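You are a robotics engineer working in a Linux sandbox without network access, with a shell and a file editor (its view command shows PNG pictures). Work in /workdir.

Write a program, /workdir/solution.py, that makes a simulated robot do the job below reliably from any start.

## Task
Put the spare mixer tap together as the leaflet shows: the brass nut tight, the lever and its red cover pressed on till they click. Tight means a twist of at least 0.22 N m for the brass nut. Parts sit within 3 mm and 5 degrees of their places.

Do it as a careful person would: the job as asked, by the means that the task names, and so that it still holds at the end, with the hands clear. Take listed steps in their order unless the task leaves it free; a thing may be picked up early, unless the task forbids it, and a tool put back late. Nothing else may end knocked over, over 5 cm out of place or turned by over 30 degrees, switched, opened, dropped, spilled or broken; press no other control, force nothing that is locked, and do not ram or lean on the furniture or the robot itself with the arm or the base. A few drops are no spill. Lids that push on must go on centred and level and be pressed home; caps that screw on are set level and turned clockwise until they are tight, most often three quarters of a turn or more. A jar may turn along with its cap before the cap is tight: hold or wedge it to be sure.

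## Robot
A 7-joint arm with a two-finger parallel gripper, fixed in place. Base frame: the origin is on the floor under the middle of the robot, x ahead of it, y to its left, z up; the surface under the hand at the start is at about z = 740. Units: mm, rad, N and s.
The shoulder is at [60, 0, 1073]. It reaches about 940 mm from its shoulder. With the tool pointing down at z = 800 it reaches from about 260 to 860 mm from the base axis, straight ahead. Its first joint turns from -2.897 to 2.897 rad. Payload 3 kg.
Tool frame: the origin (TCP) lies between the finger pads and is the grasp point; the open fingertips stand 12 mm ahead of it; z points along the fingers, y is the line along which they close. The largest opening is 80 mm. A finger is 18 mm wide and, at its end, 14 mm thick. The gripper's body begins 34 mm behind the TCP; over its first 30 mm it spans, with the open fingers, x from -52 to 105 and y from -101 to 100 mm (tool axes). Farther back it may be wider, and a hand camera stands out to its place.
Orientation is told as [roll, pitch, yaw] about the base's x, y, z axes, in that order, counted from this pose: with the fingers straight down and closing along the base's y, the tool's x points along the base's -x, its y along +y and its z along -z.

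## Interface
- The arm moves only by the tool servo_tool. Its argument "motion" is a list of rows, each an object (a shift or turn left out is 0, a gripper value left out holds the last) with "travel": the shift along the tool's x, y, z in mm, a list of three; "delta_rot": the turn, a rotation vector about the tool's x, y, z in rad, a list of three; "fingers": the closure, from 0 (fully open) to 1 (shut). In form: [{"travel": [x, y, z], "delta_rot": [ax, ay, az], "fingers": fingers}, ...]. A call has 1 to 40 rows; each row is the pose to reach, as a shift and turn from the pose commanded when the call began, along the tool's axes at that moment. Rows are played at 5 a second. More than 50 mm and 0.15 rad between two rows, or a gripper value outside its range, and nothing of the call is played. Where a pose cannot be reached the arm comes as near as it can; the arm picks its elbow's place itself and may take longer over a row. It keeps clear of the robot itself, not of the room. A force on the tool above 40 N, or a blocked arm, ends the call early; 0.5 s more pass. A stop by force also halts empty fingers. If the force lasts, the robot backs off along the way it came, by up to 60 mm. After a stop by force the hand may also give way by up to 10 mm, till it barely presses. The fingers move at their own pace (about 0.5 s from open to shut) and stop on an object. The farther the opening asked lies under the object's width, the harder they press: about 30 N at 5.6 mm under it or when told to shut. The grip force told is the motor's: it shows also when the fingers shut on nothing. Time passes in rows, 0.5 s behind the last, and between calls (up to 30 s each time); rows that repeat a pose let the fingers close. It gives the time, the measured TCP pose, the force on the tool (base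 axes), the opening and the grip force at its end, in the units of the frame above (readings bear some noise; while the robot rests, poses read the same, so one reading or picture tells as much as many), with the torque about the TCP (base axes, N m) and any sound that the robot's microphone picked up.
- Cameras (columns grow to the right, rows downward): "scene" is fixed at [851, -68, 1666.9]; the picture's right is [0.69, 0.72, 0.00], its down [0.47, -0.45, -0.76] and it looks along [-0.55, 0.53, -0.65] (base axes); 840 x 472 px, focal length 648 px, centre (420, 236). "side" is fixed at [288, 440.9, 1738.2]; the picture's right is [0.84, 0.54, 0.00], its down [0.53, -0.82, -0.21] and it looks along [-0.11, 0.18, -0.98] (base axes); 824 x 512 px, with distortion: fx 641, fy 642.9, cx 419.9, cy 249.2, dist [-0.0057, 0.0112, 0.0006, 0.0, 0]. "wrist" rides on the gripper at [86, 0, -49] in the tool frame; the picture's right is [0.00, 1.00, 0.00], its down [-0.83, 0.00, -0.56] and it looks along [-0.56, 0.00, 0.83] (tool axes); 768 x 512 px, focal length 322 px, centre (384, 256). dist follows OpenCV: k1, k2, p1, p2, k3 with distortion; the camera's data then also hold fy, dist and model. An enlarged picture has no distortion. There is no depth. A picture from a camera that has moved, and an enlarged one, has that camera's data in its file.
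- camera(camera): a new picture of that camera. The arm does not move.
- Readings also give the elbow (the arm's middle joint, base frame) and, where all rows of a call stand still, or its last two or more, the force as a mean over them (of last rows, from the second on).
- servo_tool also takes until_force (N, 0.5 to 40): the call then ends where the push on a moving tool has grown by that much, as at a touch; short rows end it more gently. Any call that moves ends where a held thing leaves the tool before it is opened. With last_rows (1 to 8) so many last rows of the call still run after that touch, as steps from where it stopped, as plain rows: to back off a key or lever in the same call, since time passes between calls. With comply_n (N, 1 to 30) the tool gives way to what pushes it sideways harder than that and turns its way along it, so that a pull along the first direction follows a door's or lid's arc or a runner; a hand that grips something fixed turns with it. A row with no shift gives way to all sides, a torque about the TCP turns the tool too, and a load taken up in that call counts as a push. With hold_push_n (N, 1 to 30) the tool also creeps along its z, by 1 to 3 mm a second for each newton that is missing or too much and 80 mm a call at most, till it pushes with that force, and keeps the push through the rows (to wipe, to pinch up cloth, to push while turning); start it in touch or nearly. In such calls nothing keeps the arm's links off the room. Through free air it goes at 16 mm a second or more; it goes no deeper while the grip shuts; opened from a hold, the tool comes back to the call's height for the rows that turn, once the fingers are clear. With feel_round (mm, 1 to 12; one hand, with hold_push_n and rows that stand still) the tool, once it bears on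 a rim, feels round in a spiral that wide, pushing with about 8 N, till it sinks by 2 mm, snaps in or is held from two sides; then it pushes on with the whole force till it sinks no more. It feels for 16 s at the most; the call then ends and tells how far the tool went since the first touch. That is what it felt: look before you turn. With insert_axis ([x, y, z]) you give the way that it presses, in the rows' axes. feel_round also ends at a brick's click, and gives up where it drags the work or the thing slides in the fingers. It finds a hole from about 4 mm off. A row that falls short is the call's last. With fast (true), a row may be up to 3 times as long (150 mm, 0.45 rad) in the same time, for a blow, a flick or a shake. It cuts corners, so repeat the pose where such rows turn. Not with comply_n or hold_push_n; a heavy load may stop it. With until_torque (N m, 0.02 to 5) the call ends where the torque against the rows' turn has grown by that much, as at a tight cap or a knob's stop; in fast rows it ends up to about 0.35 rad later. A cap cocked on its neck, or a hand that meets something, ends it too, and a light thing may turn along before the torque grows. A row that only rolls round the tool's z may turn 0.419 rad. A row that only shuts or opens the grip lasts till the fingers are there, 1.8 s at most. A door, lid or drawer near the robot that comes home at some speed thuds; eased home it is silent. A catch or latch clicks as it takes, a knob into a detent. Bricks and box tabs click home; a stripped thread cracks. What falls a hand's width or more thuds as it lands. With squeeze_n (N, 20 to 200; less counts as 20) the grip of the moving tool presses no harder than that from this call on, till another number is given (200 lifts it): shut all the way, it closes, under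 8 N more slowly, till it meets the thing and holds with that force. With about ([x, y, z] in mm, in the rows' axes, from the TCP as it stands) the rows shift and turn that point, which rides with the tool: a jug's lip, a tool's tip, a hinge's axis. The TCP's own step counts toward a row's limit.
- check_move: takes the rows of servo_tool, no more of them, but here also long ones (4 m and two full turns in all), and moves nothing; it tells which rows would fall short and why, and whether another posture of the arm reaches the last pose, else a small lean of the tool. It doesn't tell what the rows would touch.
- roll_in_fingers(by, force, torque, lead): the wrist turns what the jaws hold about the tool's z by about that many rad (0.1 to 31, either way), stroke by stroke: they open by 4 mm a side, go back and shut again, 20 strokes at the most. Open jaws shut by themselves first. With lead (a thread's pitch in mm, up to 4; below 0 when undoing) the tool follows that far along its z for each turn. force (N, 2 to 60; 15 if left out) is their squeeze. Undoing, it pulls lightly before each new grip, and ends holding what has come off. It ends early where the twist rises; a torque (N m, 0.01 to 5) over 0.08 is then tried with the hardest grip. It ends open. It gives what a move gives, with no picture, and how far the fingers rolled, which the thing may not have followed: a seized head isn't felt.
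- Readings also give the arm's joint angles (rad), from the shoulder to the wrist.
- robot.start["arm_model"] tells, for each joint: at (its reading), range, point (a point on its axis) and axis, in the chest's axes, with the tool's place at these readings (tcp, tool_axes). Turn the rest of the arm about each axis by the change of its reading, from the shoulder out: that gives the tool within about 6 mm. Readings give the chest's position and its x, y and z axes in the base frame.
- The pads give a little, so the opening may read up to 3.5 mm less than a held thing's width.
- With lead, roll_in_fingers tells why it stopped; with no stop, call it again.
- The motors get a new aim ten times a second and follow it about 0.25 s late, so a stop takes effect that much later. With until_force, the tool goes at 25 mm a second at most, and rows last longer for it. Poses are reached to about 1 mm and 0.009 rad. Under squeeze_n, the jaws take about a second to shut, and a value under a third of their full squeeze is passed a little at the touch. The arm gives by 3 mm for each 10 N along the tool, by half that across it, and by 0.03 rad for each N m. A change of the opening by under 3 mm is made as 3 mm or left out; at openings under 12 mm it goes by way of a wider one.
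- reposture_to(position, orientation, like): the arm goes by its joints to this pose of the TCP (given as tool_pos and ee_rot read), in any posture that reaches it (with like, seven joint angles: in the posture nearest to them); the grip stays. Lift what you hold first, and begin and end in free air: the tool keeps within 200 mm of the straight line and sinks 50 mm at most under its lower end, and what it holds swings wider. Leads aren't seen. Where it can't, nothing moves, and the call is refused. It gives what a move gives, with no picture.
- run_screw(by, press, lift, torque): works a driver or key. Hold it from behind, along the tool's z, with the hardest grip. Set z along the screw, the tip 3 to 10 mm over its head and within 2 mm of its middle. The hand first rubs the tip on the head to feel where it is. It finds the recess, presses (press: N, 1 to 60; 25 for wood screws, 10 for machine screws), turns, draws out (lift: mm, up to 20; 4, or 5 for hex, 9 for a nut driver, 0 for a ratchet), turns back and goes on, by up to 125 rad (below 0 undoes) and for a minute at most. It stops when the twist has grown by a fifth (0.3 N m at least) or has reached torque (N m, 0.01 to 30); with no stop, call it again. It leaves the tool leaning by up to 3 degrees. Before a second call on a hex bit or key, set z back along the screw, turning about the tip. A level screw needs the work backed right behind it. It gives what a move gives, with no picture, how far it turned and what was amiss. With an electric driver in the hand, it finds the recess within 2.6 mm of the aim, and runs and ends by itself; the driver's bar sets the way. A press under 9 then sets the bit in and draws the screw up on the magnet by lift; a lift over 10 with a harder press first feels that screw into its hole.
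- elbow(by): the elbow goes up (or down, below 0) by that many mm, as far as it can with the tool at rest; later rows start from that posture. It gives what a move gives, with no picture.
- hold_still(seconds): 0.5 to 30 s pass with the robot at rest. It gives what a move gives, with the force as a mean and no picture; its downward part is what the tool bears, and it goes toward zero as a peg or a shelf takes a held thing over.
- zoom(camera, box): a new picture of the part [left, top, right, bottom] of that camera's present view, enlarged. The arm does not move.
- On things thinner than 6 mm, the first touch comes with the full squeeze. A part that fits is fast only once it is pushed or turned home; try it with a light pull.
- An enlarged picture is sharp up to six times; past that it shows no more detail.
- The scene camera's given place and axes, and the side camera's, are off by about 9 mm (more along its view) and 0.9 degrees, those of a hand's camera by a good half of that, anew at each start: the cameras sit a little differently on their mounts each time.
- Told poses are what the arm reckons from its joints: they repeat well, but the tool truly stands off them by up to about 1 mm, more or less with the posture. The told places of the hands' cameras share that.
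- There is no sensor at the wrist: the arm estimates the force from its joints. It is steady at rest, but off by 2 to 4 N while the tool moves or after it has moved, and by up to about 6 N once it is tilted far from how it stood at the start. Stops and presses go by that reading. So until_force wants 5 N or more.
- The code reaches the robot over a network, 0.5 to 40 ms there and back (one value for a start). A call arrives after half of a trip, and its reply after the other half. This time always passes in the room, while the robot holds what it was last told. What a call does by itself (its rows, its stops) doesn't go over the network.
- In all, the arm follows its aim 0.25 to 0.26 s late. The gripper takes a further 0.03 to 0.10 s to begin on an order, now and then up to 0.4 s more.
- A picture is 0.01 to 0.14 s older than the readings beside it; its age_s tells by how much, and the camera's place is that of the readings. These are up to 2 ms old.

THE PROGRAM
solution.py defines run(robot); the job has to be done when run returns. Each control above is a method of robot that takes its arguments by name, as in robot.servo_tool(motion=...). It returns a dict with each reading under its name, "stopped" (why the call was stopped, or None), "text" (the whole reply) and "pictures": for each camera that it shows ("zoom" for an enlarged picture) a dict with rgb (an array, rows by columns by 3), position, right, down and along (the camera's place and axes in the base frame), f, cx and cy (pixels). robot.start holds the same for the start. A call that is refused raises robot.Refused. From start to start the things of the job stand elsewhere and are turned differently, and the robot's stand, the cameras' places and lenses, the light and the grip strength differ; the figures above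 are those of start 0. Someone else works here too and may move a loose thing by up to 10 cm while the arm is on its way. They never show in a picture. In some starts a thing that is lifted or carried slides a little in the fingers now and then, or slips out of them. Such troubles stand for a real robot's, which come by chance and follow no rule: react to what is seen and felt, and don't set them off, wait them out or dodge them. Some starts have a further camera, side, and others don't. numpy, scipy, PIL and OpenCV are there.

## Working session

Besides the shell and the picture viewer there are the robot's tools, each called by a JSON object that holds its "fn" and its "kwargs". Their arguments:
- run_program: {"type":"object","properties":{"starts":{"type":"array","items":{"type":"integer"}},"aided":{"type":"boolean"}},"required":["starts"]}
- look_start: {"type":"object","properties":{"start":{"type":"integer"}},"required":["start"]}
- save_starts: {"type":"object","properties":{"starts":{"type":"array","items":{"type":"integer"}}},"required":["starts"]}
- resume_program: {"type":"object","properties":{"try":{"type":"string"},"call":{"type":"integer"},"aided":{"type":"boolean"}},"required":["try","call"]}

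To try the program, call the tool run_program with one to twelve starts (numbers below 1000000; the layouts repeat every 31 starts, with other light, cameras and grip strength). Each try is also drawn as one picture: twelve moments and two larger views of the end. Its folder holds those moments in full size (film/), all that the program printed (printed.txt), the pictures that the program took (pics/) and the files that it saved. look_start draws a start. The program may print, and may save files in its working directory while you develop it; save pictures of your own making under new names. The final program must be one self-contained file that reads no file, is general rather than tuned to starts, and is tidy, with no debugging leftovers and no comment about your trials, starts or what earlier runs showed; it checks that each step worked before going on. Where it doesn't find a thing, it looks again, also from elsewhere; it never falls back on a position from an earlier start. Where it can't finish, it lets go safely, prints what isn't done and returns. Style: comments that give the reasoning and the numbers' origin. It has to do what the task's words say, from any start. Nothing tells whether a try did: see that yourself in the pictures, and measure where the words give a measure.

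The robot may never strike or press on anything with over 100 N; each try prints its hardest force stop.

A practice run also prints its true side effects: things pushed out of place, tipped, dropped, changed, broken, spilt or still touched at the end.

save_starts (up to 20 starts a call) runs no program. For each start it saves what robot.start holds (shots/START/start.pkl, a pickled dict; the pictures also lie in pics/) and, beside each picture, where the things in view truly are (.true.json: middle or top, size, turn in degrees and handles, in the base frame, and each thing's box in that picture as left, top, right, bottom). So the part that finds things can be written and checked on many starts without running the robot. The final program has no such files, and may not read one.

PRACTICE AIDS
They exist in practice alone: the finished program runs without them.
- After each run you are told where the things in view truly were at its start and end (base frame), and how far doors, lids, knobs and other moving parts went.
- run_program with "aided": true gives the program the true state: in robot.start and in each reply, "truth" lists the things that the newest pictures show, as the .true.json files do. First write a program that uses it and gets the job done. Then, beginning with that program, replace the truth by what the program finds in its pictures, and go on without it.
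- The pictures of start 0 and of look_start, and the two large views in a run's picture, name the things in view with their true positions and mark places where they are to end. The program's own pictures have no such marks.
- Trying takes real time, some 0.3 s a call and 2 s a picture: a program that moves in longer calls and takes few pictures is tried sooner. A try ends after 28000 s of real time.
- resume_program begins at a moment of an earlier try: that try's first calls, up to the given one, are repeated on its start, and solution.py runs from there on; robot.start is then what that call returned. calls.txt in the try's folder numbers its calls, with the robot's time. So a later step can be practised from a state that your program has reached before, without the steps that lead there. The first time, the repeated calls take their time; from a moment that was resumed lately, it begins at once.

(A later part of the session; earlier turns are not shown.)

```bash
cd /workdir && cat src/g_plan.py
```

```text
# ---------------------------------------------------------------------------------------------- planning

HOVER = 60.0        # the hand takes its last look from this far back along its axis
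TURNS = np.array(sorted(range(-8, 8), key=abs)) * np.pi / 8       # all round, the smallest first
# The gripper's body within the span that the task gives: a slim housing and the cameras across it. The wrist
# behind it was measured with the scene camera.
HOUSING = (Block((-33, -101, -160), (33, 101, -34), 'white'), Block((-52, -21, -105), (105, 21, -34), 'black'))
WRIST = Turned([(0, -260), (66, -260), (66, -150), (47, -150), (47, -100), (0, -100)], 'white')
HAND = np.vstack([solid.skin(10)[0] for solid in HOUSING] + [WRIST.skin(14)[0]])
# The forearm's end round the wrist joint, with x along the arm. It is 116 thick and bulges out to the left.
FOREARM = np.vstack([rod((x, -65, z), (x, 135, z), 58, 'white').skin(16)[0] for x, z in ((0, 0), (-70, 20))])

# `tool` is the tool's pose in the part's frame; `opening` is how far the fingers stand open before they shut.
Grasp = namedtuple('Grasp', 'tool width opening')


@functools.lru_cache(None)
def finger_points(opening):
    return np.vstack([block.skin(4)[0] for block in finger_blocks(opening)])


def hand_points(tool):
    wrist, out, _ = wrist_of(tool)
    return np.vstack([tool(HAND), standing(wrist, heading(out))(FOREARM)])


def hand_clears(relief, tool, grasp, margin):
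    """Whether the hand can come to the tool pose along its axis and shut there, with a margin to the sides."""
    least = 0.2 + 2 * min(angle_between(tool.axis, -Z), 0.4)        # a leaning hand comes down less exactly
    if relief.gap(tool(finger_points(grasp.width)), 2) < least:
        return False
    for back in (0, 12, 30, HOVER):
        pose = tool.shifted(-back * tool.axis)
        if relief.gap(pose(finger_points(grasp.opening)), 1 + margin // 3) < least:
            return False
        if relief.gap(hand_points(pose), margin) < 3:
            return False
    return True


def in_reach(tool):
    return reachable(tool) and reachable(tool.shifted(-HOVER * tool.axis))


def fits_hand(shape, grasp):
    """Whether the part itself leaves room for fingers and body."""
    fingers = finger_points(grasp.width + 6)
    if any(shape.holds(grasp.tool(fingers + shift)).any() for shift in (Z * 0.5, Z * -8, X * 1.5, X * -1.5)):
        return False
    return min(block.distance(grasp.tool.inv()(shape.points)).min() for block in HOUSING) > 3


def usable(part, ranked, relief, least):
    """Of (cost, grasp) pairs, those that the arm can do, the cheapest first.

    Little room adds to the cost, and so does a likeness to a grasp that has failed.
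    """
    queue = [(cost, k, False) for k, (cost, _) in enumerate(ranked)]
    heapq.heapify(queue)
    while queue:
        cost, k, checked = heapq.heappop(queue)
        grasp = ranked[k][1]
        tool = part.pose @ grasp.tool
        if checked:
            yield grasp
        elif hand_clears(relief, tool, grasp, least) and in_reach(tool) and fits_hand(part.shape, grasp):
            cost += sum(more for margin, more in ((8, 1.0), (18, 0.3)) if not hand_clears(relief, tool, grasp, margin))
            cost += 1.5 * sum(np.linalg.norm(f.t - tool.t) < 25 and np.linalg.norm(turn_of(f.R @ tool.R.T)) < 0.5
                              for f in part.failed)
            heapq.heappush(queue, (cost, k, True))


def openings(hold):
    """(cost, opening): 8 mm of play for each finger, or 4 where room is short."""
    return (0, hold.width + 16), (0.35, hold.width + 8)


def at_tap(part, grasp, tap, height):
    """The tool pose that has the part upright over the tap, with its bottom at a height."""
    if part.round:
        R = fingers_down(bearing(tap.t)) @ grasp.tool.R.T
        return Pose(turn_onto(R[:, 2], Z) @ R, tap.t + Z * height) @ grasp.tool
    return tap.shifted(Z * height) @ grasp.tool


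def mounting_grasps(part, relief, tap):
    """Grasps from straight above the part, with which it can go on the tap."""
    if part.pose.tilt > 0.55:
        return
    hold, ranked = part.recipe.holds[0], []
    for yaw, (rank, height), (extra, opening) in itertools.product(
            np.arange(-24, 24) * np.pi / 24, enumerate(part.recipe.heights), openings(hold)):
        R = fingers_down(yaw)
        grasp = Grasp(Pose(R, Z * height + hold.offset * R[:, 1]), hold.width, opening)
        cost = extra + 0.4 * rank + 0.06 * abs(swing_of(part.pose @ grasp.tool))
        if not part.round:
            # The fingers close across the pipe or handle, and that had best point away from the camera.
            cost += 2.5 * abs(np.sin(yaw)) + 0.25 * (np.cos(yaw) > 0)
            if abs(np.sin(yaw)) > 0.8 or not reachable(at_tap(part, grasp, tap, part.recipe.over)):
                continue
        ranked.append((cost, grasp))
    yield from usable(part, ranked, relief, 8)


def any_grasps(part):
    """(cost, grasp) for all grasps across one of the part's holds, with the tool leaning by up to 0.92 rad."""
    ranked = []
    for rank, hold in enumerate(part.recipe.holds):
        frame = turn_onto(Z, hold.axis)
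        for yaw, pitch in itertools.product(np.arange(-24, 24) * np.pi / 24, repeat=2):
            R = frame @ fingers_down(yaw) @ turn(Y * pitch)
            lean = np.arccos(np.clip(-part.pose.R[2] @ R[:, 2], -1, 1))
            if lean > 0.92 or not any(reachable(part.pose @ Pose(R, hold.middle + end * hold.axis))
                                      for end in (-hold.half, hold.half + 8)):
                continue
            # A pad spans 9 to each side and from -7 to 12 along the finger. A slanting axis runs out at its corner.
            # One across the fingers lies deeper, unless the thing is so thin that they would meet the bench.
            way = hold.axis @ R
            through = np.array([np.clip(12 * way[0] * np.sign(way[2]), -5, 5) * (abs(way[2]) > 0.3),
                                -hold.offset, 9 - (4 if hold.width > 19 else 1.5) * way[0] ** 2])
            line = np.arange(-20, 20.1, 0.5)
            on_pad = line[(abs(through + np.outer(line, way) - (0, through[1], 2.5)) < (8.5, 1, 9)).all(1)]
            for along in np.arange(-hold.half - 4, hold.half + 4, 1 + hold.half // 15):
                touch = 0.5 * (abs(along + on_pad) < hold.half).sum()
                if touch >= min(7, 0.9 * hold.half):
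                    place = hold.middle + along * hold.axis - R @ through
                    cost = lean + 0.2 * rank + 0.05 * max(0, 14 - touch) + 0.004 * abs(along - 4)
                    ranked += [(cost + extra, Grasp(Pose(R, place), hold.width, opening))
                               for extra, opening in openings(hold)]
    return ranked


def free_spots(relief, near, tap):
    """Bare places on the bench within easy reach, the roomiest and nearest first."""
    spots = np.array([SHOULDER * [1, 1, 0] + level(bearing(tap.t) + angle) * radius + Z * TABLE
                      for angle in np.arange(-0.8, 0.6, 0.05) for radius in range(340, 660, 20)])
    spots = spots[(relief.room(spots) > 55) & (tap.inv()(spots)[:, 1] > Chart.CORNER[1])]
    cost = 0.15 * np.linalg.norm(spots - near, axis=1) - np.minimum(relief.room(spots), 130)
    chosen = []
    for spot in spots[np.argsort(cost)]:
        if all(np.linalg.norm(spot - c) > 55 for c in chosen):
            chosen.append(spot)
    return chosen[:14]


def set_upon(part, grasp, R, spot):
    """The pose with these axes that has the part's middle over a spot, as low as part, fingers and hand allow."""
    lowest = min((points @ R[2]).min() - gap for points, gap in (
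        (part.shape.points, 0), (grasp.tool(finger_points(grasp.opening)), 1.1), (grasp.tool(HAND), 7)))
    return Pose(R, spot - R @ part.shape.middle * [1, 1, 0] - Z * lowest)


def places(part, grasp, R, spots, turns, relief):
    """Poses in which the held part can be set down: R is turned by a spot's bearing and by one of `turns`."""
    for spot, yaw in itertools.product(spots, turns):
        pose = set_upon(part, grasp, turn(Z * (bearing(spot) + yaw)) @ R, spot)
        tool = pose @ grasp.tool
        if relief.room(pose(part.shape.points)).min() > 28 and hand_clears(relief, tool, grasp, 18) and in_reach(tool):
            yield pose


def plan_move(part, relief, later, tap, detour=True):
    """A move that gets a part nearer to being fit for mounting, as (grasp, pose to set it down in), or None.

    `later` is the relief as it will be when the part is needed. So near the bench the hand can tilt a part by
    some 1.4 rad, so one that lies upside down is first laid on its side. A part that can't be turned over where
    it lies takes a detour: it is carried into the open and laid so that the hand can lean in the arm's plane.
    """
    ranked, spots = any_grasps(part), free_spots(later, part.pose.t, tap)
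    top, tipped = part.top(part.pose), part.tipped(part.pose)
    trial = copy.copy(part)

    def options(axes, fall, most):
        """Usable grasps, each with the part's axes(grasp) when it is let go at most `fall` over the bench."""
        def gentle(grasp):
            return set_upon(part, grasp, axes(grasp), np.zeros(3))(part.shape.points)[:, 2].min() < fall

        steep = [(cost + 0.02 * np.ptp(part.shape.points[::9] @ axes(g)[2]), g)
                 for cost, g in ranked if axes(g)[2] @ g.tool.axis < -0.45]
        return [(g, axes(g)) for g in itertools.islice(filter(gentle, usable(part, steep, relief, 3)), most)]

    def ways(axes, fall):
        return ((grasp, pose) for grasp, R in options(axes, fall, 16)
                for pose in places(part, grasp, R, spots, TURNS - bearing(part.pose.t), later))

    # Let go at a tilt of over 1.8, a low part falls back. So the turn counts for more than a small drop.
    for fall, angle in itertools.product((12, 22, 32), (1.6, 1.48)) if tipped > 2.1 else []:
        for way in ways(lambda g: turn(unit(np.cross(Z, part.pose.R @ g.tool.axis)) * angle) @ part.pose.R, fall):
            return way
    # Set down short of upright, but well short of toppling, a part falls the rest of the way by itself.
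    for short in np.arange(0, min(tipped, 0.7 * part.topples) + 0.001, 0.15) if tipped <= 2.1 else []:
        R = turn(unit(np.cross(top, Z)) * (tipped - short)) @ part.pose.R
        for grasp, pose in ways(lambda g: R, 3.5 + 6 * short):
            trial.pose = part.settled(pose)
            if next(mounting_grasps(trial, later, tap), None):
                return grasp, pose
    if not detour or tipped < 0.5:
        return None
    lying = options(lambda g: part.pose.R, 3.5, 30)
    outward = np.array([0, 0.2, -0.2]) - heading(top if tipped <= 2.1 else part.pose.R[:, 1])
    for spot in [s for s in spots if np.linalg.norm(s[:2]) < 590][:6]:
        laid = ((g, pose) for g, R in lying for pose in places(part, g, R, [spot], outward, later))
        for grasp, trial.pose in itertools.islice(laid, 1):
            if plan_move(trial, later, later, tap, detour=False):
                return grasp, trial.pose
    return None


def plan_push(part, bench):
    """A push with the shut fingertips that gets a part into the open, as the tool's (start, end), or None.

    The fingers may have to reach under the spout for it, so distances in space are checked rather than heights.
    """
    others, body = bench.obstacles([part]), part.pose(part.shape.points)
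    hub = part.pose(part.hub)
    bottom, top = max(TABLE, body[:, 2].min()), hub[:, 2].max()
    around, ground, everything = Relief(others), Relief(others[others[:, 2] < top + 3]), bench.relief()
    own, foreign = cKDTree(body), cKDTree(others)

    def clear(tool, *trees):
        return reachable(tool) and all(
            points[:, 2].min() > TABLE + margin / 3 and np.isinf(tree.query(points, distance_upper_bound=margin)[0]).all()
            for points, margin in ((tool(finger_points(0)), 4), (hand_points(tool), 12)) for tree in trees)

    def openness(points):
        """Room round the part, less a toll outside the arm's easy reach of 390 to 650."""
        return min(around.room(points).min(), 90) - 0.3 * max(0, abs(np.linalg.norm(points.mean(0)[:2]) - 520) - 130)

    slides = [(openness(body + way * length) - 0.1 * length, way, length)
              for way, length in itertools.product(ring(16), (35, 70, 110))
              if ground.gap(body[::4] + np.arange(10, length, 5)[:, None, None] * way, 0).min() > -3]
    leans = [0 * Z] + [angle * way for angle in (0.35, 0.65, 0.9) for way in ring(8)]
    # The fingertips pass just over the bench or, behind a tall part, over the tap's plate.
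    heights = [h for h in (bottom + 2.5, TABLE + PLATE_TOP + 5) if h < top - 2]
    for gain, way, length in sorted(slides, key=lambda s: -s[0]):
        if gain < openness(body) + 5:
            return None
        aside = np.cross(Z, way)
        lane = body[abs((body - hub.mean(0)) @ aside) < 20]
        for lean, quarter, height in itertools.product(leans, range(4), heights):
            R = turn(lean) @ fingers_down(heading(way) + quarter * np.pi / 2)
            tips = finger_points(0) @ R.T
            tips += Z * (height - tips[:, 2].min())
            tips = tips[tips[:, 2] < top]
            place = way * ((lane @ way).min() - (tips @ way).max() - 6) + aside * (hub - tips.mean(0)).mean(0).dot(aside)
            start = Pose(R, place + Z * (height - (finger_points(0) @ R[2]).min()))
            hover = start @ Pose(t=Z * -HOVER)
            if (all(clear(start @ Pose(t=Z * -back), foreign, own) for back in np.linspace(0, HOVER, 5))
                    and everything.gap(np.vstack([hover(finger_points(0)), hand_points(hover)]), 8) > 3
                    and all(clear(start.shifted(way * s), foreign) for s in np.arange(length + 6, 0, -12))):
                return start, start.shifted(way * (length + 6))
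    return None


def plan_step(bench, step):
    """What to do next toward a step of the leaflet, as (part, grasp, pose to set it down in or None to mount it)."""
    tap = bench.tap
    stack = [(SHAPES[name], tap.shifted(Z * seat)) for name, seat in zip(LEAFLET, SEATS)]
    pipe = cKDTree(tap(SHAPES['spout'].points)[:, :2])
    loose = [p for p in bench.parts if not p.fitted and p.pose is not None]
    loose.sort(key=lambda p: pipe.query(p.pose.t[:2])[0])       # of the two slip rings, the one under the pipe first
    part = next(p for p in loose if p.name == LEAFLET[step])

    def later(thing, without=()):
        """The obstacles once the tap is built up to this thing."""
        return bench.relief([thing, *without], stack[:LEAFLET.index(thing.name, step)])

    def move(thing, without=()):
        return plan_move(thing, bench.relief([thing, *without]), later(thing), tap)

    def shift(thing, waiting):
        """Moves the thing or else, first, what keeps the hand from it."""
        plan = move(thing)
        if plan:
            return (thing, *plan)
        near = [(cKDTree(p.pose(p.shape.points)).query(thing.pose.t)[0], k) for k, p in enumerate(loose)]
        near = [loose[k] for distance, k in sorted(near) if distance < 160 and loose[k] not in waiting + [thing]]
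        if not near or not move(thing, near):
            raise Cornered(thing)
        return shift(next((p for p in near if move(thing, [p])), near[0]), waiting + [thing])

    others = [p for p in loose if p is not part]
    for other in others:
        # On their way down the rings sweep 30 round the post, and above a height of 60 the fingers sweep 65.
        points = tap.inv()(other.pose(other.shape.points))
        if (np.linalg.norm(points[:, :2], axis=1) < np.where(points[:, 2] > 60, 70, 36)).any():
            return shift(other, [])
    grasp = next(mounting_grasps(part, bench.relief([part]), tap), None)
    if grasp is None:
        return shift(part, [])
    # What the growing tap would keep the hand from goes aside while the spout isn't on yet.
    for other in others if part.name == 'spout' else []:
        gone = [p for p in loose if LEAFLET.index(p.name, step) < LEAFLET.index(other.name, step)]
        plan = not next(mounting_grasps(other, later(other, gone), tap), None) and move(other)
        if plan:
            return (other, *plan)
    return part, grasp, None
```

```bash
cd /workdir && sed -n 1,290p src/h_job.py
```

```text
# ----------------------------------------------------------------------------------------------- the job

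TOUCH = 6.0         # the force reading is off by up to 4 N while the arm moves
# Where the hand camera stands for a survey: bearing from the tap's, distance from the shoulder and, to see the
# bench's near edge, a swing to the side.
SURVEYS = (((0.49, 520), (0.35, 350), (0, 350), (0, 560), (-0.35, 350), (-0.49, 520)),
           ((0.62, 380), (0.25, 600), (0.4, 270, -1.5), (0, 270), (-0.4, 270, 1.5), (-0.25, 600), (-0.66, 380)))
DROPPED = 3         # the first three rings fall the last of their way; the spout drives them home
RINGS = LEAFLET[:DROPPED]
CLICKING = ('lever', 'red cover')
FASTENED = ('brass nut',) + CLICKING
# Spout and lever swivel on the tap: where the fingers can pinch their far ends, and how far askew they may stay.
# These angles move their middles by 1.5 mm, half of what the task allows.
SWIVELS = {'spout': ((-160, 0, 84), 0.02), 'lever': ((-84, 0, 36), 0.04)}


class Job:
    def __init__(self, robot):
        self.robot, self.arm = robot, Arm(robot)
        self.bench = None
        self.step = 0
        self.part = self.grasp = self.held = None       # what the hand carries; `held` is its pose in the tool frame
        self.unseen = []        # the parts that the last search didn't find
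        self.pending = None     # the step's part once it has left the hand, and whether it was mounted or lost

    @property
    def seat(self):
        """Where the present step's part belongs."""
        return self.bench.tap.shifted(Z * SEATS[self.step])

    # Looking

    def overlook(self, towards, radius, swing=0.0):
        """Stands the hand 340 over the bench, which is above everything on it. The camera is 86 before the TCP."""
        outward = level(min(towards, LEFTMOST - 0.15))
        self.travel(hand_pose(SHOULDER * X + outward * (radius + 86) + Z * (TABLE + 340), swing), 80)

    def survey_pictures(self, towards, stands):
        pictures = []
        for angle, *stand in stands[::1 if wrap(bearing(self.arm.tool.t) - towards) > 0 else -1]:
            self.overlook(towards + angle, *stand)
            pictures.append(self.arm.picture((106, 0, 661, 370)))       # the box leaves out the fingers
        return pictures

    def examine(self, part, guess):
        """Tells from two sides how a part lies that may have fallen."""
        middle, views = guess(part.shape.middle), []
        radius = np.clip(np.linalg.norm((middle - SHOULDER)[:2]) - 170, 270, 600)
        for side in (-130, 130):
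            self.overlook(bearing(middle) + side / radius, radius, -np.sign(side) * (radius == 270))
            views.append(self.arm.look_at(guess(part.shape.points), 25))
        self.bench.tell_way_up(part, guess, views)

    def find_tap(self):
        """Finds the tap's body, the hand camera's true place and then the parts."""
        arm, scene = self.arm, self.robot.start['pictures']['scene']
        arm.leave_mast()
        guesses = post_candidates([View(scene, bench_colour([scene]))], (0, 0), 900)[:2]
        for towards in [bearing(g) for g in guesses] + [bearing(arm.tool.t) + angle for angle in (-0.6, 0.6)]:
            pictures = self.survey_pictures(towards, SURVEYS[0])
            arm.bench = bench_colour(pictures)
            views = [View(p, arm.bench, MOUNT) for p in pictures]
            for post in post_candidates(views, SHOULDER + level(towards) * 600, 350)[:2]:
                if self.measure_tap(post):
                    return self.take_stock(pictures)
        raise Trouble("the tap's body wasn't found")

    def measure_tap(self, post):
        arm = self.arm
        for swings, opening in (((-1.6, 0, 1.6), 56), ((2.6, 0.8, -1.0), 40)):
            views = []
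            for swing in swings:
                self.travel(hand_pose(post + Z * 175, swing), 80)
                views.append(arm.look_at(post + np.vstack([ring(12) * 60, ring(12) * 22 + Z * POST_TOP]), 8))
            arm.grip(opening)
            fingers = arm.look((160, 310, 608, 512))
            mount, tap, quality = calibrate(views, fingers, standing(post, plate_yaw(views, post)))
            print('TAP', tap.t, tap.yaw, quality, (MOUNT.inv() @ mount).t)  #DBG
            if quality > 0.55:      # a true match finds 0.7 of the edges or more, a false one about 0.35
                arm.mount, self.bench = mount, Bench(tap)
                return True
        return False

    def search(self):
        """Surveys the bench afresh; if a part doesn't show, from a second set of places too."""
        pictures = []
        for part in self.bench.parts:
            part.lost |= part.pose is None
        for stands in SURVEYS:
            pictures += self.survey_pictures(bearing(self.bench.tap.t), stands)
            self.take_stock(pictures)
            self.unseen = self.bench.missing()
            if not self.unseen:
                return

    def take_stock(self, pictures):
        for part in self.bench.survey([View(p, self.arm.bench, self.arm.mount) for p in pictures]):
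            if part.lost and part.pose is not None and not self.bench.on_tap(part):
                guess, part.pose = part.pose, None
                self.examine(part, guess)

    def look_again(self, part):
        """Measures a part from close by, just before it is taken."""
        view = self.arm.look_at(part.pose(part.shape.points), 15)
        tipped = part.pose.tilt > 0.06 or part.name == 'spout' or self.bench.on_tap(part)
        spread = [3, 3, 1.5, 0.05, 0.04, 0.04] if tipped else [4, 4, 0.4, 0, 0, 0.06 * (not part.round)]
        others = self.bench.things([part])
        pose, edges = fit([view], part.shape, part.pose, spread, turn(Z * part.pose.yaw), 10, others)
        colours = colour_match([view], part.shape, pose, others)
        print('AGAIN', part.name, pose.t, pose.t - part.pose.t, turn_of(pose.R @ part.pose.R.T), round(edges, 2), colours)  #DBG
        # Chrome on its side mirrors mostly bench, so less of its colour is asked for. Bare bench matches none.
        if not plain_match(edges, colours, 0.35 if part.pose.tilt > 0.5 else 0.55):
            part.pose = None
            raise Trouble(f"the {part.name} isn't where it was")
        moved, part.pose = apart(part.shape, pose, part.pose), pose
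        self.bench.rest(part)
        if moved > 7:
            raise Trouble(f'the {part.name} lies {moved:.0f} mm from where it was')

    def look_in_hand(self):
        """Measures how the part sits in the fingers. It can slide along the pads and turn between them."""
        arm, part = self.arm, self.part
        guess = arm.tool @ self.held
        view = arm.look_at(guess(part.shape.points[part.shape.points[:, 0] > -90]), 12)
        sag = 0.06 if part.recipe.holds[0].offset else 0.008
        for spread, reach in (([1.5, 0.3, 1.2, sag, 0.05, 0.02], 6), ([5, 0.6, 5, 2 * sag, 0.2, 0.08], 15)):
            pose, edges = fit([view], part.shape, guess, spread, arm.tool.R, reach)
            print('HELD', part.name, (pose.t - guess.t) @ arm.tool.R, turn_of(pose.R @ guess.R.T) @ arm.tool.R * 57.3, round(edges, 2))  #DBG
            if edges > 0.55:
                self.held = arm.tool.inv() @ pose
                return
        raise Trouble(f"the {part.name} doesn't show in the fingers as it should")

    def look_on_tap(self, part, from_here):
        """Looks for the step's part on the tap and notes its pose, or None. True if it sits in its seat."""
        arm, tap, seat, others = self.arm, self.bench.tap, self.seat, self.bench.things([part])
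        highest = max(part.recipe.entry, SEATS[self.step])
        both = np.vstack([pose(part.shape.points) for pose in (seat, tap.shifted(Z * (highest + 3)))])

        def match(views, guess, spread, reach):
            pose, edges = fit(views, part.shape, guess, spread + [0.06 * (not part.round)], tap.R, reach, others)
            colours = colour_match(views, part.shape, pose, others)
            print('SEAT', part.name, len(views), pose.t - seat.t, turn_of(pose.R @ seat.R.T) * 57.3, round(edges, 2), colours)  #DBG
            sunk = pose.t[2] < seat.t[2] - 2.2        # then the edges are those of the part below
            return (edges if plain_match(edges, colours) and not sunk else 0), pose

        def seated(views, guesses, spread, reach):
            quality, pose = max((match(views, guess, spread, reach) for guess in guesses), key=lambda m: m[0])
            part.pose = pose if quality else None
            turned = 0 if part.round else abs(wrap(pose.yaw - seat.yaw))        # up to 0.15 it can be lined up
            return quality > 0 and pose.tilt < 0.07 and turned < 0.15 and np.linalg.norm(pose.t - seat.t) < 2.2

        ways_up = [seat, part.flipped(seat)] if part.name == 'spout' else [seat]     # its hub fits either way
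        home = ways_up, [0.5, 0.5, 1.0, 0.015, 0.015], 4 if part.round else 8
        if from_here and seated([arm.look_at(seat(part.shape.points), 12)], *home):
            return True
        views = []
        for swing in (-0.9, 0.9):
            self.travel(hand_pose(tap.t + Z * (highest + 88), swing), 80)
            views.append(arm.look_at(both, 12))
        if seated(views, *home):
            return True
        on_the_way = [tap.shifted(Z * height) for height in np.arange(highest, SEATS[self.step], -7)]
        if part.name in RINGS:      # a ring may also hang askew on the post's rim
            on_the_way += [Pose(turn(0.7 * way), tap.t + Z * (POST_TOP - 2)) for way in ring(8)]
        return part.pose is None and seated(views, on_the_way, [2.5, 2.5, 3.5, 0.12, 0.12], 10)

    # Moving

    def holding(self):
        """The pads give by up to 3.5 mm."""
        squeezing = self.arm.reply['gripper_force'] > 10
        return squeezing and max(2.0, self.grasp.width - 5) < self.arm.opening < self.grasp.width + 4

    def check_hold(self):
        if self.part is not None and not self.holding():
            raise Trouble(f'the {self.part.name} slipped in the fingers')

    def safe_height(self, goal):
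        """The lowest height at which hand and load pass over everything on the way to a pose."""
        start = self.arm.tool
        if self.bench is None:
            return max(start.t[2], goal.t[2])
        points, lowest = np.vstack([finger_points(opening)[::3] for opening in (20, 80)]), TABLE
        if self.part is not None:
            points = np.vstack([points, self.held(self.part.shape.points[::3])])
        elif np.linalg.norm((goal.t - start.t)[:2]) > 30:
            lowest = TABLE + 130        # over any loose thing, also one that was moved unseen
        relief = self.bench.relief([self.part] if self.part else [])
        flat = [p.at_height(0) for p in (start, goal)]
        return max(lowest, *(14 - relief.gap(np.vstack([p(points), hand_points(p)]), 14)
                             for p in flat[:1] + poses_between(*flat, 20, 0.12)))

    def cross(self, goal, opening):
        """Goes up, across and down to a pose in free air. True if the arm gets there."""
        arm, safe, corners = self.arm, self.safe_height(goal), []
        for end in (arm.tool, goal):
            # Far out the arm doesn't reach the height of the way's other end. Then the way slants.
            heights = np.arange(max(arm.tool.t[2], goal.t[2]), safe, -10)
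            height = next((h for h in heights if reachable(end.at_height(h))), safe)
            corners += [end.at_height(height)] * int(height > end.t[2] + 1)
        arm.go(*corners, goal, stride=42 if self.part is None else 30, opening=opening)
        self.check_hold()
        if arm.stopped:
            raise Trouble('the hand met something on its way')
        there = np.linalg.norm(goal.t - arm.tool.t) < 8 and np.linalg.norm(turn_of(goal.R @ arm.tool.R.T)) < 0.04
        arm.raise_elbow(always=not there)
        return there

    def travel(self, goal, opening=None):
        """A joint may come to its end on the way. Then the arm tries again, at last by way of an easy posture."""
        if self.cross(goal, opening) or self.cross(goal, opening):
            return
        self.cross(hand_pose(SHOULDER * X + level(bearing(goal.t)) * 520 + Z * (TABLE + 200), swing_of(goal)), opening)
        if not self.cross(goal, opening):
            raise Trouble("the arm doesn't get to where it has to")

    def approach(self, goal, stride=5.0, force=TOUCH):
        """Goes straight to a pose, slowly, till it is there or touches. Gives the way that is left."""
        self.arm.go(goal, stride=stride, spin=0.05, until_force=force)
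        self.check_hold()
        return float(np.linalg.norm(goal.t - self.arm.tool.t))

    def take(self, part, grasp):
        arm = self.arm
        part.failed.append(part.pose @ grasp.tool)
        self.travel(part.failed[-1] @ Pose(t=Z * -HOVER), grasp.opening)
        self.look_again(part)
        tool = part.pose @ grasp.tool
        arm.go(tool @ Pose(t=Z * -45), stride=8)
        self.grasp, amiss = grasp, 'met something on their way to'
        if self.approach(tool @ Pose(t=Z * -3)) < 3:
            arm.settle(tool, 0.6, until_force=TOUCH)
            for _ in range(2):
                if arm.stopped or arm.force[2] > 4:     # fingertips that rest on something would scrape as they shut
                    arm.shift(Z * 1.5)
                arm.grip(0, squeeze_n=60)       # under a limit the jaws shut slowly
                if not arm.stopped:
                    break
            amiss = None if self.holding() else "didn't get hold of"
        if amiss:
            self.let_go()
            part.pose = part.pose if self.bench.on_tap(part) else None
            raise Trouble(f'the fingers {amiss} the {part.name}')
        self.part, self.held, part.failed = part, grasp.tool.inv(), []
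        self.held.t[[0, 2]] = arm.tool.inv()(part.pose.t)[[0, 2]]       # the fingers centre it only along their line
        arm.shift(Z * 16, stride=5, until_force=20)
        self.check_hold()
        if arm.stopped:
            self.let_go(part.pose)
            raise Trouble(f"the {part.name} doesn't come free")

    def let_go(self, pose=None):
        """Opens the fingers and draws the hand back along its axis; `pose` is where a held part is left."""
        arm = self.arm
        opening = max(self.grasp.opening, arm.opening + 6 * (self.part is not None))
        arm.grip(opening)
        if arm.stopped:
            arm.shift(Z * 2)
            arm.grip(opening)
        if self.part is not None:
            self.part.pose, self.part = pose, None
        arm.go(arm.tool @ Pose(t=Z * -HOVER), stride=15)

    def set_down(self, pose):
        part = self.part
        self.travel((pose @ self.held.inv()).shifted(Z * 25))
        self.approach((pose @ self.held.inv()).shifted(Z * -3), stride=3)
        pose = self.arm.tool @ self.held
        self.arm.shift(Z * 1.5)         # takes the touch's force off, so that the fingertips don't scrape as they open
        # Unless it stands, or is the spout laid on its side, it may roll or topple and has to be looked for again.
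        lies_still = part.name == 'spout' and abs(pose.tilt - np.pi / 2) < 0.25
        self.let_go(part.settled(pose) if part.tipped(pose) < 0.35 else pose if lies_still else None)

    def push_out(self, part):
        """Slides a part that the hand can't take into the open."""
        poses = plan_push(part, self.bench)
        if poses is None:
            raise Stuck(f'the hand finds no way to take the {part.name}')
        start, end = poses
        print('PUSH', part.name, start.t, end.t - start.t, angle_between(start.axis, -Z))  #DBG
        self.travel(start @ Pose(t=Z * -HOVER), 0)
        part.pose = None
        if self.approach(start) < 3:
            self.approach(end, force=8)
            self.arm.go(start.shifted(Z), stride=10, until_force=8)
        self.arm.go(start @ Pose(t=Z * -HOVER), stride=10)
```

```bash
cd /workdir && sed -n 291,560p src/h_job.py; cat exp/spy.py exp/dev.py exp/stress.py
```

```text
    def put_aside(self):
        """Empties the hand after some trouble. What is still between the fingers is set down on a bare place."""
        arm, part = self.arm, self.part
        if part is None:
            return
        if arm.opening > 2:
            relief = self.bench.relief([part])
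            self.grasp = Grasp(self.held.inv(), arm.opening, min(80, arm.opening + 16))
            spots = free_spots(relief, arm.tool.t, self.bench.tap)
            place = next(places(part, self.grasp, arm.tool.R @ self.held.R, spots, TURNS - bearing(arm.tool.t), relief),
                         None)
            try:
                if place is not None:
                    return self.set_down(place)
            except Trouble:
                pass
            if arm.opening > 2:
                arm.go(arm.tool.at_height(TABLE + 10), stride=5, until_force=TOUCH)
        if part.name == LEAFLET[self.step] and np.linalg.norm((arm.tool.t - self.bench.tap.t)[:2]) < 90:
            self.pending = part, False
        self.let_go()

    # Mounting

    def tool_for(self, height):
        """The tool pose that has the held part upright over the post, its bottom at this height."""
        pose = self.bench.tap.shifted(Z * height)
        if self.part.round:
            R = self.arm.tool.R @ self.held.R
            pose = Pose(turn_onto(R[:, 2], Z) @ R, pose.t)
        return pose @ self.held.inv()

    def height_of_part(self):
        return (self.arm.tool @ self.held).t[2] - self.bench.tap.t[2]

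    def lower_on(self):
        """Lowers the held part on to the tap till it is home or as far as the hand can follow it."""
        arm, part, recipe = self.arm, self.part, self.part.recipe
        self.travel(at_tap(part, self.grasp, self.bench.tap, recipe.over + 14))
        end, arm.clicked = max(recipe.release, SEATS[self.step] - 3), False
        # The finger inside the seal lands on the post's top about when the seal is on, so only a look will tell.
        entered = recipe.entry + (1.2 if recipe.holds[0].offset else -2.5)
        for attempt in range(4):
            self.look_in_hand()
            if angle_between(self.held.axis, -Z) > 0.25:
                raise Trouble(f'the {part.name} has turned in the fingers')
            arm.settle(self.tool_for(recipe.over + 5), 1.0)
            if recipe.entry < recipe.over:
                self.approach(self.tool_for(recipe.entry + 4))
            if self.height_of_part() < recipe.entry + 8:
                arm.settle(self.tool_for(recipe.entry + 3))
                self.approach(self.tool_for(max(end, recipe.entry - 7)), stride=1.5)
            if attempt > 1 and self.height_of_part() > entered:
                arm.play([arm.tool] * 2, hold_push_n=8, feel_round=2.5)
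                self.check_hold()
            print('ENTRY', part.name, self.height_of_part(), arm.force)  #DBG
            if self.height_of_part() < entered:
                # A part that rubs, or that meets a ring which hangs on the post, needs a firmer push.
                for force in (TOUCH, 15):
                    if self.height_of_part() > max(end, SEATS[self.step]) + (0 if force == TOUCH else 5.5) + 1:
                        self.approach(self.tool_for(end), stride=4 if force == TOUCH else 2, force=force)
                print('DOWN', part.name, self.height_of_part(), arm.force)  #DBG
                return
            arm.go(self.tool_for(recipe.over + 10), stride=4)
        raise Trouble(f"the {part.name} doesn't go on")

    def push_down(self, ring_pose):
        """Frees a ring that has cocked on the post: the fingers straddle the post and press the ring's high side."""
        post = self.bench.tap.t
        swing = wrap(2 * (heading(ring_pose.axis) + np.pi / 2 - bearing(post))) / 2
        above = hand_pose(post + Z * (POST_TOP + 20), swing)
        self.travel(above.shifted(Z * 15), 46)
        self.arm.settle(above, 0.6)
        self.approach(above.shifted(Z * -50), stride=3, force=10)       # till the hand's face is 4 over the post
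        self.arm.go(above.shifted(Z * 40), stride=10)

    def centre_on_nut(self, height):
        """Opens the fingers, turns them back and stands the hand true over the post."""
        arm = self.arm
        arm.grip(self.grasp.opening)
        arm.unwind()
        arm.raise_elbow()
        arm.settle(hand_pose(self.bench.tap.t + Z * (height + self.part.recipe.heights[0]), swing_of(arm.tool)), 0.6)

    def twist_nut(self):
        """One stroke with the hardest grip. Gives the twist that the nut held against it, in N m.

        Joint friction scatters the readings by 0.07 N m, so many are taken, the first with open fingers for a zero.
        The pads slip in jerks, and the nut keeps the twist of their peaks: hence the upper quartile.
        """
        arm = self.arm
        self.centre_on_nut(SEATS[self.step])
        zero = np.mean(arm.wind(8))
        arm.grip(0, squeeze_n=200)
        torques = arm.wind(20)
        twist = np.percentile(torques, 75) - zero
        arm.grip(self.grasp.opening)
        print('TWIST', twist, zero, torques)  #DBG
        return twist

    def tighten(self):
        """Screws the nut down its three turns of 1.5 pitch, and proves the twist with some room over 0.22 N m."""
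        arm, rolled, stiff = self.arm, 0.0, False
        if np.linalg.norm(self.held.t[:2]) > 1.2:
            self.centre_on_nut(self.height_of_part())
        while rolled < 30 and not stiff:
            if rolled:
                self.centre_on_nut(SEATS[self.step] + max(0, 18 - rolled) * 1.5 / (2 * np.pi))
            arm.note(self.robot.roll_in_fingers(by=max(4, 18 - rolled), force=20, torque=0.3, lead=1.5))
            rolled += max(1, arm.reply['fingers rolled'])
            stiff = 'twist' in str(arm.stopped)
            if stiff and rolled < 10:       # it sits askew on the thread
                arm.note(self.robot.roll_in_fingers(by=-rolled - 3, force=20, lead=-1.5))
                self.centre_on_nut(self.height_of_part())
                self.let_go(arm.tool @ self.held)
                raise Trouble('the brass nut jams on its thread')
        # A weak grip slips at little over 0.3 N m; then the roll's stop at that twist stands as the proof.
        if not any(self.twist_nut() > 0.28 for _ in range(4)) and not stiff:
            self.let_go(self.seat)
            raise Stuck("the brass nut doesn't get tight")

    def line_up(self, part):
        """Pinches a spout or lever that stands askew into line. True if it had to."""
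        arm, (end, slack) = self.arm, SWIVELS[part.name]
        askew = part.pose is None or abs(wrap(part.pose.yaw - self.seat.yaw)) > slack
        part.pose = self.seat
        if askew:
            tool = self.seat @ Pose(fingers_down(np.pi), end)
            self.travel(tool.shifted(Z * HOVER), 80)
            if self.approach(tool) < 3:
                arm.grip(0, squeeze_n=20)
            pinched = 14 < arm.opening < 23         # the pipe is 19.6 wide, the handle 17.8
            arm.grip(50 if pinched else 80)
            arm.shift(Z * HOVER, stride=15)
            print('PINCH', part.name, pinched)  #DBG
            if not pinched:
                raise Trouble(f"the {part.name} doesn't come into line")
        return askew

    def press_top(self, part):
        """Presses on a part with the shut fingertips, a little harder than the 30 N that a push fit may take."""
        arm, tap = self.arm, self.bench.tap
        top = part.shape.points[part.shape.points[:, 0] > -10, 2].max() + SEATS[self.step]
        over = hand_pose(tap.t + Z * (top + 12))
        self.travel(over.shifted(Z * 20), 0)
        arm.settle(over.shifted(Z * 8), 0.6)
        arm.go(over.shifted(Z * -22), stride=1.2, until_force=33)       # the arm gives 1 mm for about 2 N
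        arm.go(over.shifted(Z * HOVER), stride=10)

    def mount(self):
        arm, part = self.arm, self.part
        self.lower_on()
        if part.name == 'brass nut':
            self.tighten()
        for force in (15, 21, 28) if part.name in CLICKING else ():
            if not arm.clicked:
                arm.shift(Z * -18, stride=1, until_force=force)
        self.let_go(self.seat)
        self.pending = part, True

    # The steps

    def next_move(self):
        """The part to take, its grasp, and the pose to set it down in or None to mount it."""
        bench, name = self.bench, LEAFLET[self.step]
        for part in bench.parts:
            if bench.on_tap(part) and not part.fitted:
                relief = bench.relief([part])
                grasp = next(mounting_grasps(part, relief, bench.tap), None)
                plan = (grasp, None) if grasp else plan_move(part, relief, relief, bench.tap)
                if plan is None:
                    raise Stuck(f"the {part.name} hangs on the tap where the fingers can't take it")
                return (part, *plan)
        if bench.missing() == self.unseen and name not in self.unseen:
            try:
                return plan_step(bench, self.step)
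            except Cornered:
                pass                # things may have been moved since they were seen
        self.search()
        if name in self.unseen:
            raise Stuck(f"the {name} wasn't found")
        return plan_step(bench, self.step)

    def clicked_home(self, part):
        """Sees to it that lever or cover has clicked. A weak grip can't push that hard, and a pinch may undo it."""
        if part.name == 'lever':
            self.look_on_tap(part, False)
        if part.name == 'lever' and self.line_up(part) or not self.arm.clicked:
            self.press_top(part)
        if not self.arm.clicked:
            self.look_on_tap(part, False)       # so that it is taken afresh from where it is
        return self.arm.clicked

    def in_place(self, part, mounted):
        """Whether the step's part is in place, now that the hand has let it go on the tap or has lost it there."""
        if mounted and part.name in FASTENED:
            return part.name not in CLICKING or self.clicked_home(part)       # the nut's twist has told
        seated = self.look_on_tap(part, mounted)
        shown = part.pose
        if mounted != (shown is not None):
            # It was only felt going on, or it is only seen there. It counts as on if it lies nowhere else.
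            part.pose = None
            self.search()
            if part.pose is not None:
                return False
            self.unseen.remove(part.name)
            part.pose, seated = shown, seated or mounted
        cocked = not seated and self.step < DROPPED and self.bench.on_tap(part) and part.pose.tilt < 0.35
        if cocked and 72 < part.pose.t[2] - TABLE < POST_TOP:
            self.push_down(part.pose)
            seated = self.look_on_tap(part, True)
            if part.pose is None:
                return True
        if seated and part.name == 'spout':
            self.line_up(part)
        if seated:
            return part.name not in FASTENED
        # A ring that hangs out of the fingers' reach is driven home by the spout.
        return self.step < DROPPED and part.pose is not None and part.pose.t[2] < TABLE + 76

    def do_step(self):
        """Works at the present step till its part is in place."""
        troubles = 0
        for _ in range(30):
            try:
                self.put_aside()
                done = self.pending and self.in_place(*self.pending)
                pending, self.pending = self.pending, None
                if done:
                    pending[0].fitted, pending[0].pose = True, self.seat
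                    return
                part, grasp, place = self.next_move()
                print('=====', self.step, part.name, 'mount' if place is None else place.t, grasp.tool.t, grasp.opening)  #DBG
                self.take(part, grasp)
                if place is None:
                    self.mount()
                else:
                    self.set_down(place)
            except Cornered as cornered:
                self.push_out(*cornered.args)
            except Trouble as trouble:
                print('TROUBLE', trouble)  #DBG
                troubles += 1
                if troubles == 12:
                    raise
        raise Stuck(f"the {LEAFLET[self.step]} doesn't come to sit in its place")

    def stand_clear(self):
        """Leaves the hand empty, open and well over the bench."""
        try:
            self.put_aside()
            self.arm.shift(Z * max(0.0, TABLE + 340 - self.arm.tool.t[2]), stride=20)
        except (Trouble, self.robot.Refused) as trouble:
            print(f"The hand isn't clear: {trouble}.")


def run(robot):
    job = Job(robot)
    try:
        job.find_tap()
        for job.step in range(len(LEAFLET)):
            job.do_step()
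        print('The tap is put together.')
    except (Trouble, Stuck, robot.Refused) as trouble:
        print(f'Stopped: {trouble}. Not done: {", ".join(LEAFLET[job.step:])}.')
    job.stand_clear()


import pickle, time, glob, copy
np.set_printoptions(suppress=True, precision=2, linewidth=200)
def _pack(r):
    r = dict(r); r['pictures'] = {k: dict(p, rgb=cv2.imencode('.png', p['rgb'], [cv2.IMWRITE_PNG_COMPRESSION, 1])[1]) for k, p in r.get('pictures', {}).items()}; return r
def _unpack(r):
    r = dict(r); r['pictures'] = {k: dict(p, rgb=cv2.imdecode(p['rgb'], 1)) for k, p in r['pictures'].items()}; return r
class ReplayOver(BaseException): pass
class Spy:
    """Logs calls; can replay the first `upto` calls of an earlier log."""
    def __init__(s, robot, replay=None, upto=0):
        s.r = robot; s.n = 0; s.quiet = False; s.upto = upto; s.Refused = robot.Refused if robot else KeyError
        s.old = pickle.load(open(glob.glob(f'/workdir/runs/{replay}*/log.pkl')[0], 'rb')) if replay else None
        s.start = _unpack(s.old[0][2]) if replay else robot.start
        s.log = [('start', {}, _pack(s.start))]; s.last = s.start
    def __getattr__(s, name):
        def call(**k):
            s.n += 1
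            if s.n <= s.upto and s.n < len(s.old):
                if s.old[s.n][0] != name: print('REPLAY MISMATCH', s.n, name, s.old[s.n][0]); raise ReplayOver()
                s.log.append(s.old[s.n]); r = _unpack(s.old[s.n][2])
            else:
                if s.r is None: raise ReplayOver()
                try: r = getattr(s.r, name)(**k)
                except s.Refused as e:
                    s.n -= 1; print('REFUSED', name, e); raise
                s.log.append((name, k, _pack(r)))
            s.last = r
            if s.quiet: return r
            if name in ('camera', 'zoom'): print(f'  [{s.n}] pic')
            elif name != 'check_move':
                known = ('clock','tool_pos','ee_rot','wrist_','gripper_','joint','elbow','chest')
                extra = ' | '.join(l for l in r['text'].split('\n') if not l.startswith(known + ('stops so far', 'mean force'))).replace("the force on the tool changed by as much as was asked; the commanded pose now lies on the row's line, as far along as the tool got", 'FORCE')
                o = ','.join(f'{a}={b}' for a, b in k.items() if a != 'motion')
                print(f"  [{s.n}] t{r['clock']} {len(k['motion']) if 'motion' in k else name} {o} {r['tool_pos']} {r['ee_rot']} F{r['wrist_force']} T{r['wrist_torque']} w{r['gripper_width']}/{r['gripper_force']} {extra}".replace(', ', ' '))
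            else: print(f'  [{s.n}]', name, r['text'])
            return r
        return call
    def save(s): pickle.dump(s.log, open('log.pkl', 'wb'))
TN = {'screw cover': 'red cover', 'swivel spout': 'spout', 'spare tap lever': 'lever', 'tap cartridge': 'cartridge'}

_run = run
REPLAY = (None, 0)
def run(robot):
    spy = Spy(robot, *REPLAY); t0 = time.time()
    try: _run(spy)
    except Exception:
        import traceback; print(traceback.format_exc())
    finally:
        spy.save(); print('real', time.time() - t0); print('=' * 2500)

_run = run
def run(robot):
    spy = Spy(robot); t0 = time.time()
    rng = np.random.default_rng(int(abs(hash(tuple(robot.start['joint angles']))) % 10**6))
    dropped = set(); play = Arm.play; init = Job.__init__; J = []
    def init2(s, r): init(s, r); J.append(s)
    def play2(arm, poses, opening=None, **o):
        job = J[0]
        if job.part is not None and len(poses) > 12 and not o and id(job.part) not in dropped and rng.random() < 0.4:
            dropped.add(id(job.part)); k = int(rng.integers(1, len(poses)))
            print('TROUBLE forced drop', job.part.name, k, len(poses), job.bench.tap.inv()(poses[k].t))
            steps = [arm.tool.inv() @ p for p in (poses + poses[-1:] * 3)[:k + 3]]
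            if len(steps) <= 40 and all(np.linalg.norm(turn_of(s.R)) < 2.9 for s in steps):
                rows = [dict(travel=s.t.tolist(), delta_rot=turn_of(s.R).tolist(), **({'fingers': max(0., 1 - (arm.opening + 7) / 80)} if j >= k - 1 else {})) for j, s in enumerate(steps)]
                arm.note(arm.robot.servo_tool(motion=rows)); play(arm, [arm.tool] * 3, 0); return False
        return play(arm, poses, opening, **o)
    Job.__init__ = init2; Arm.play = play2
    try: _run(spy)
    except Exception:
        import traceback; print(traceback.format_exc())
    finally:
        spy.save(); print('real', time.time() - t0); print('=' * 2500)
```

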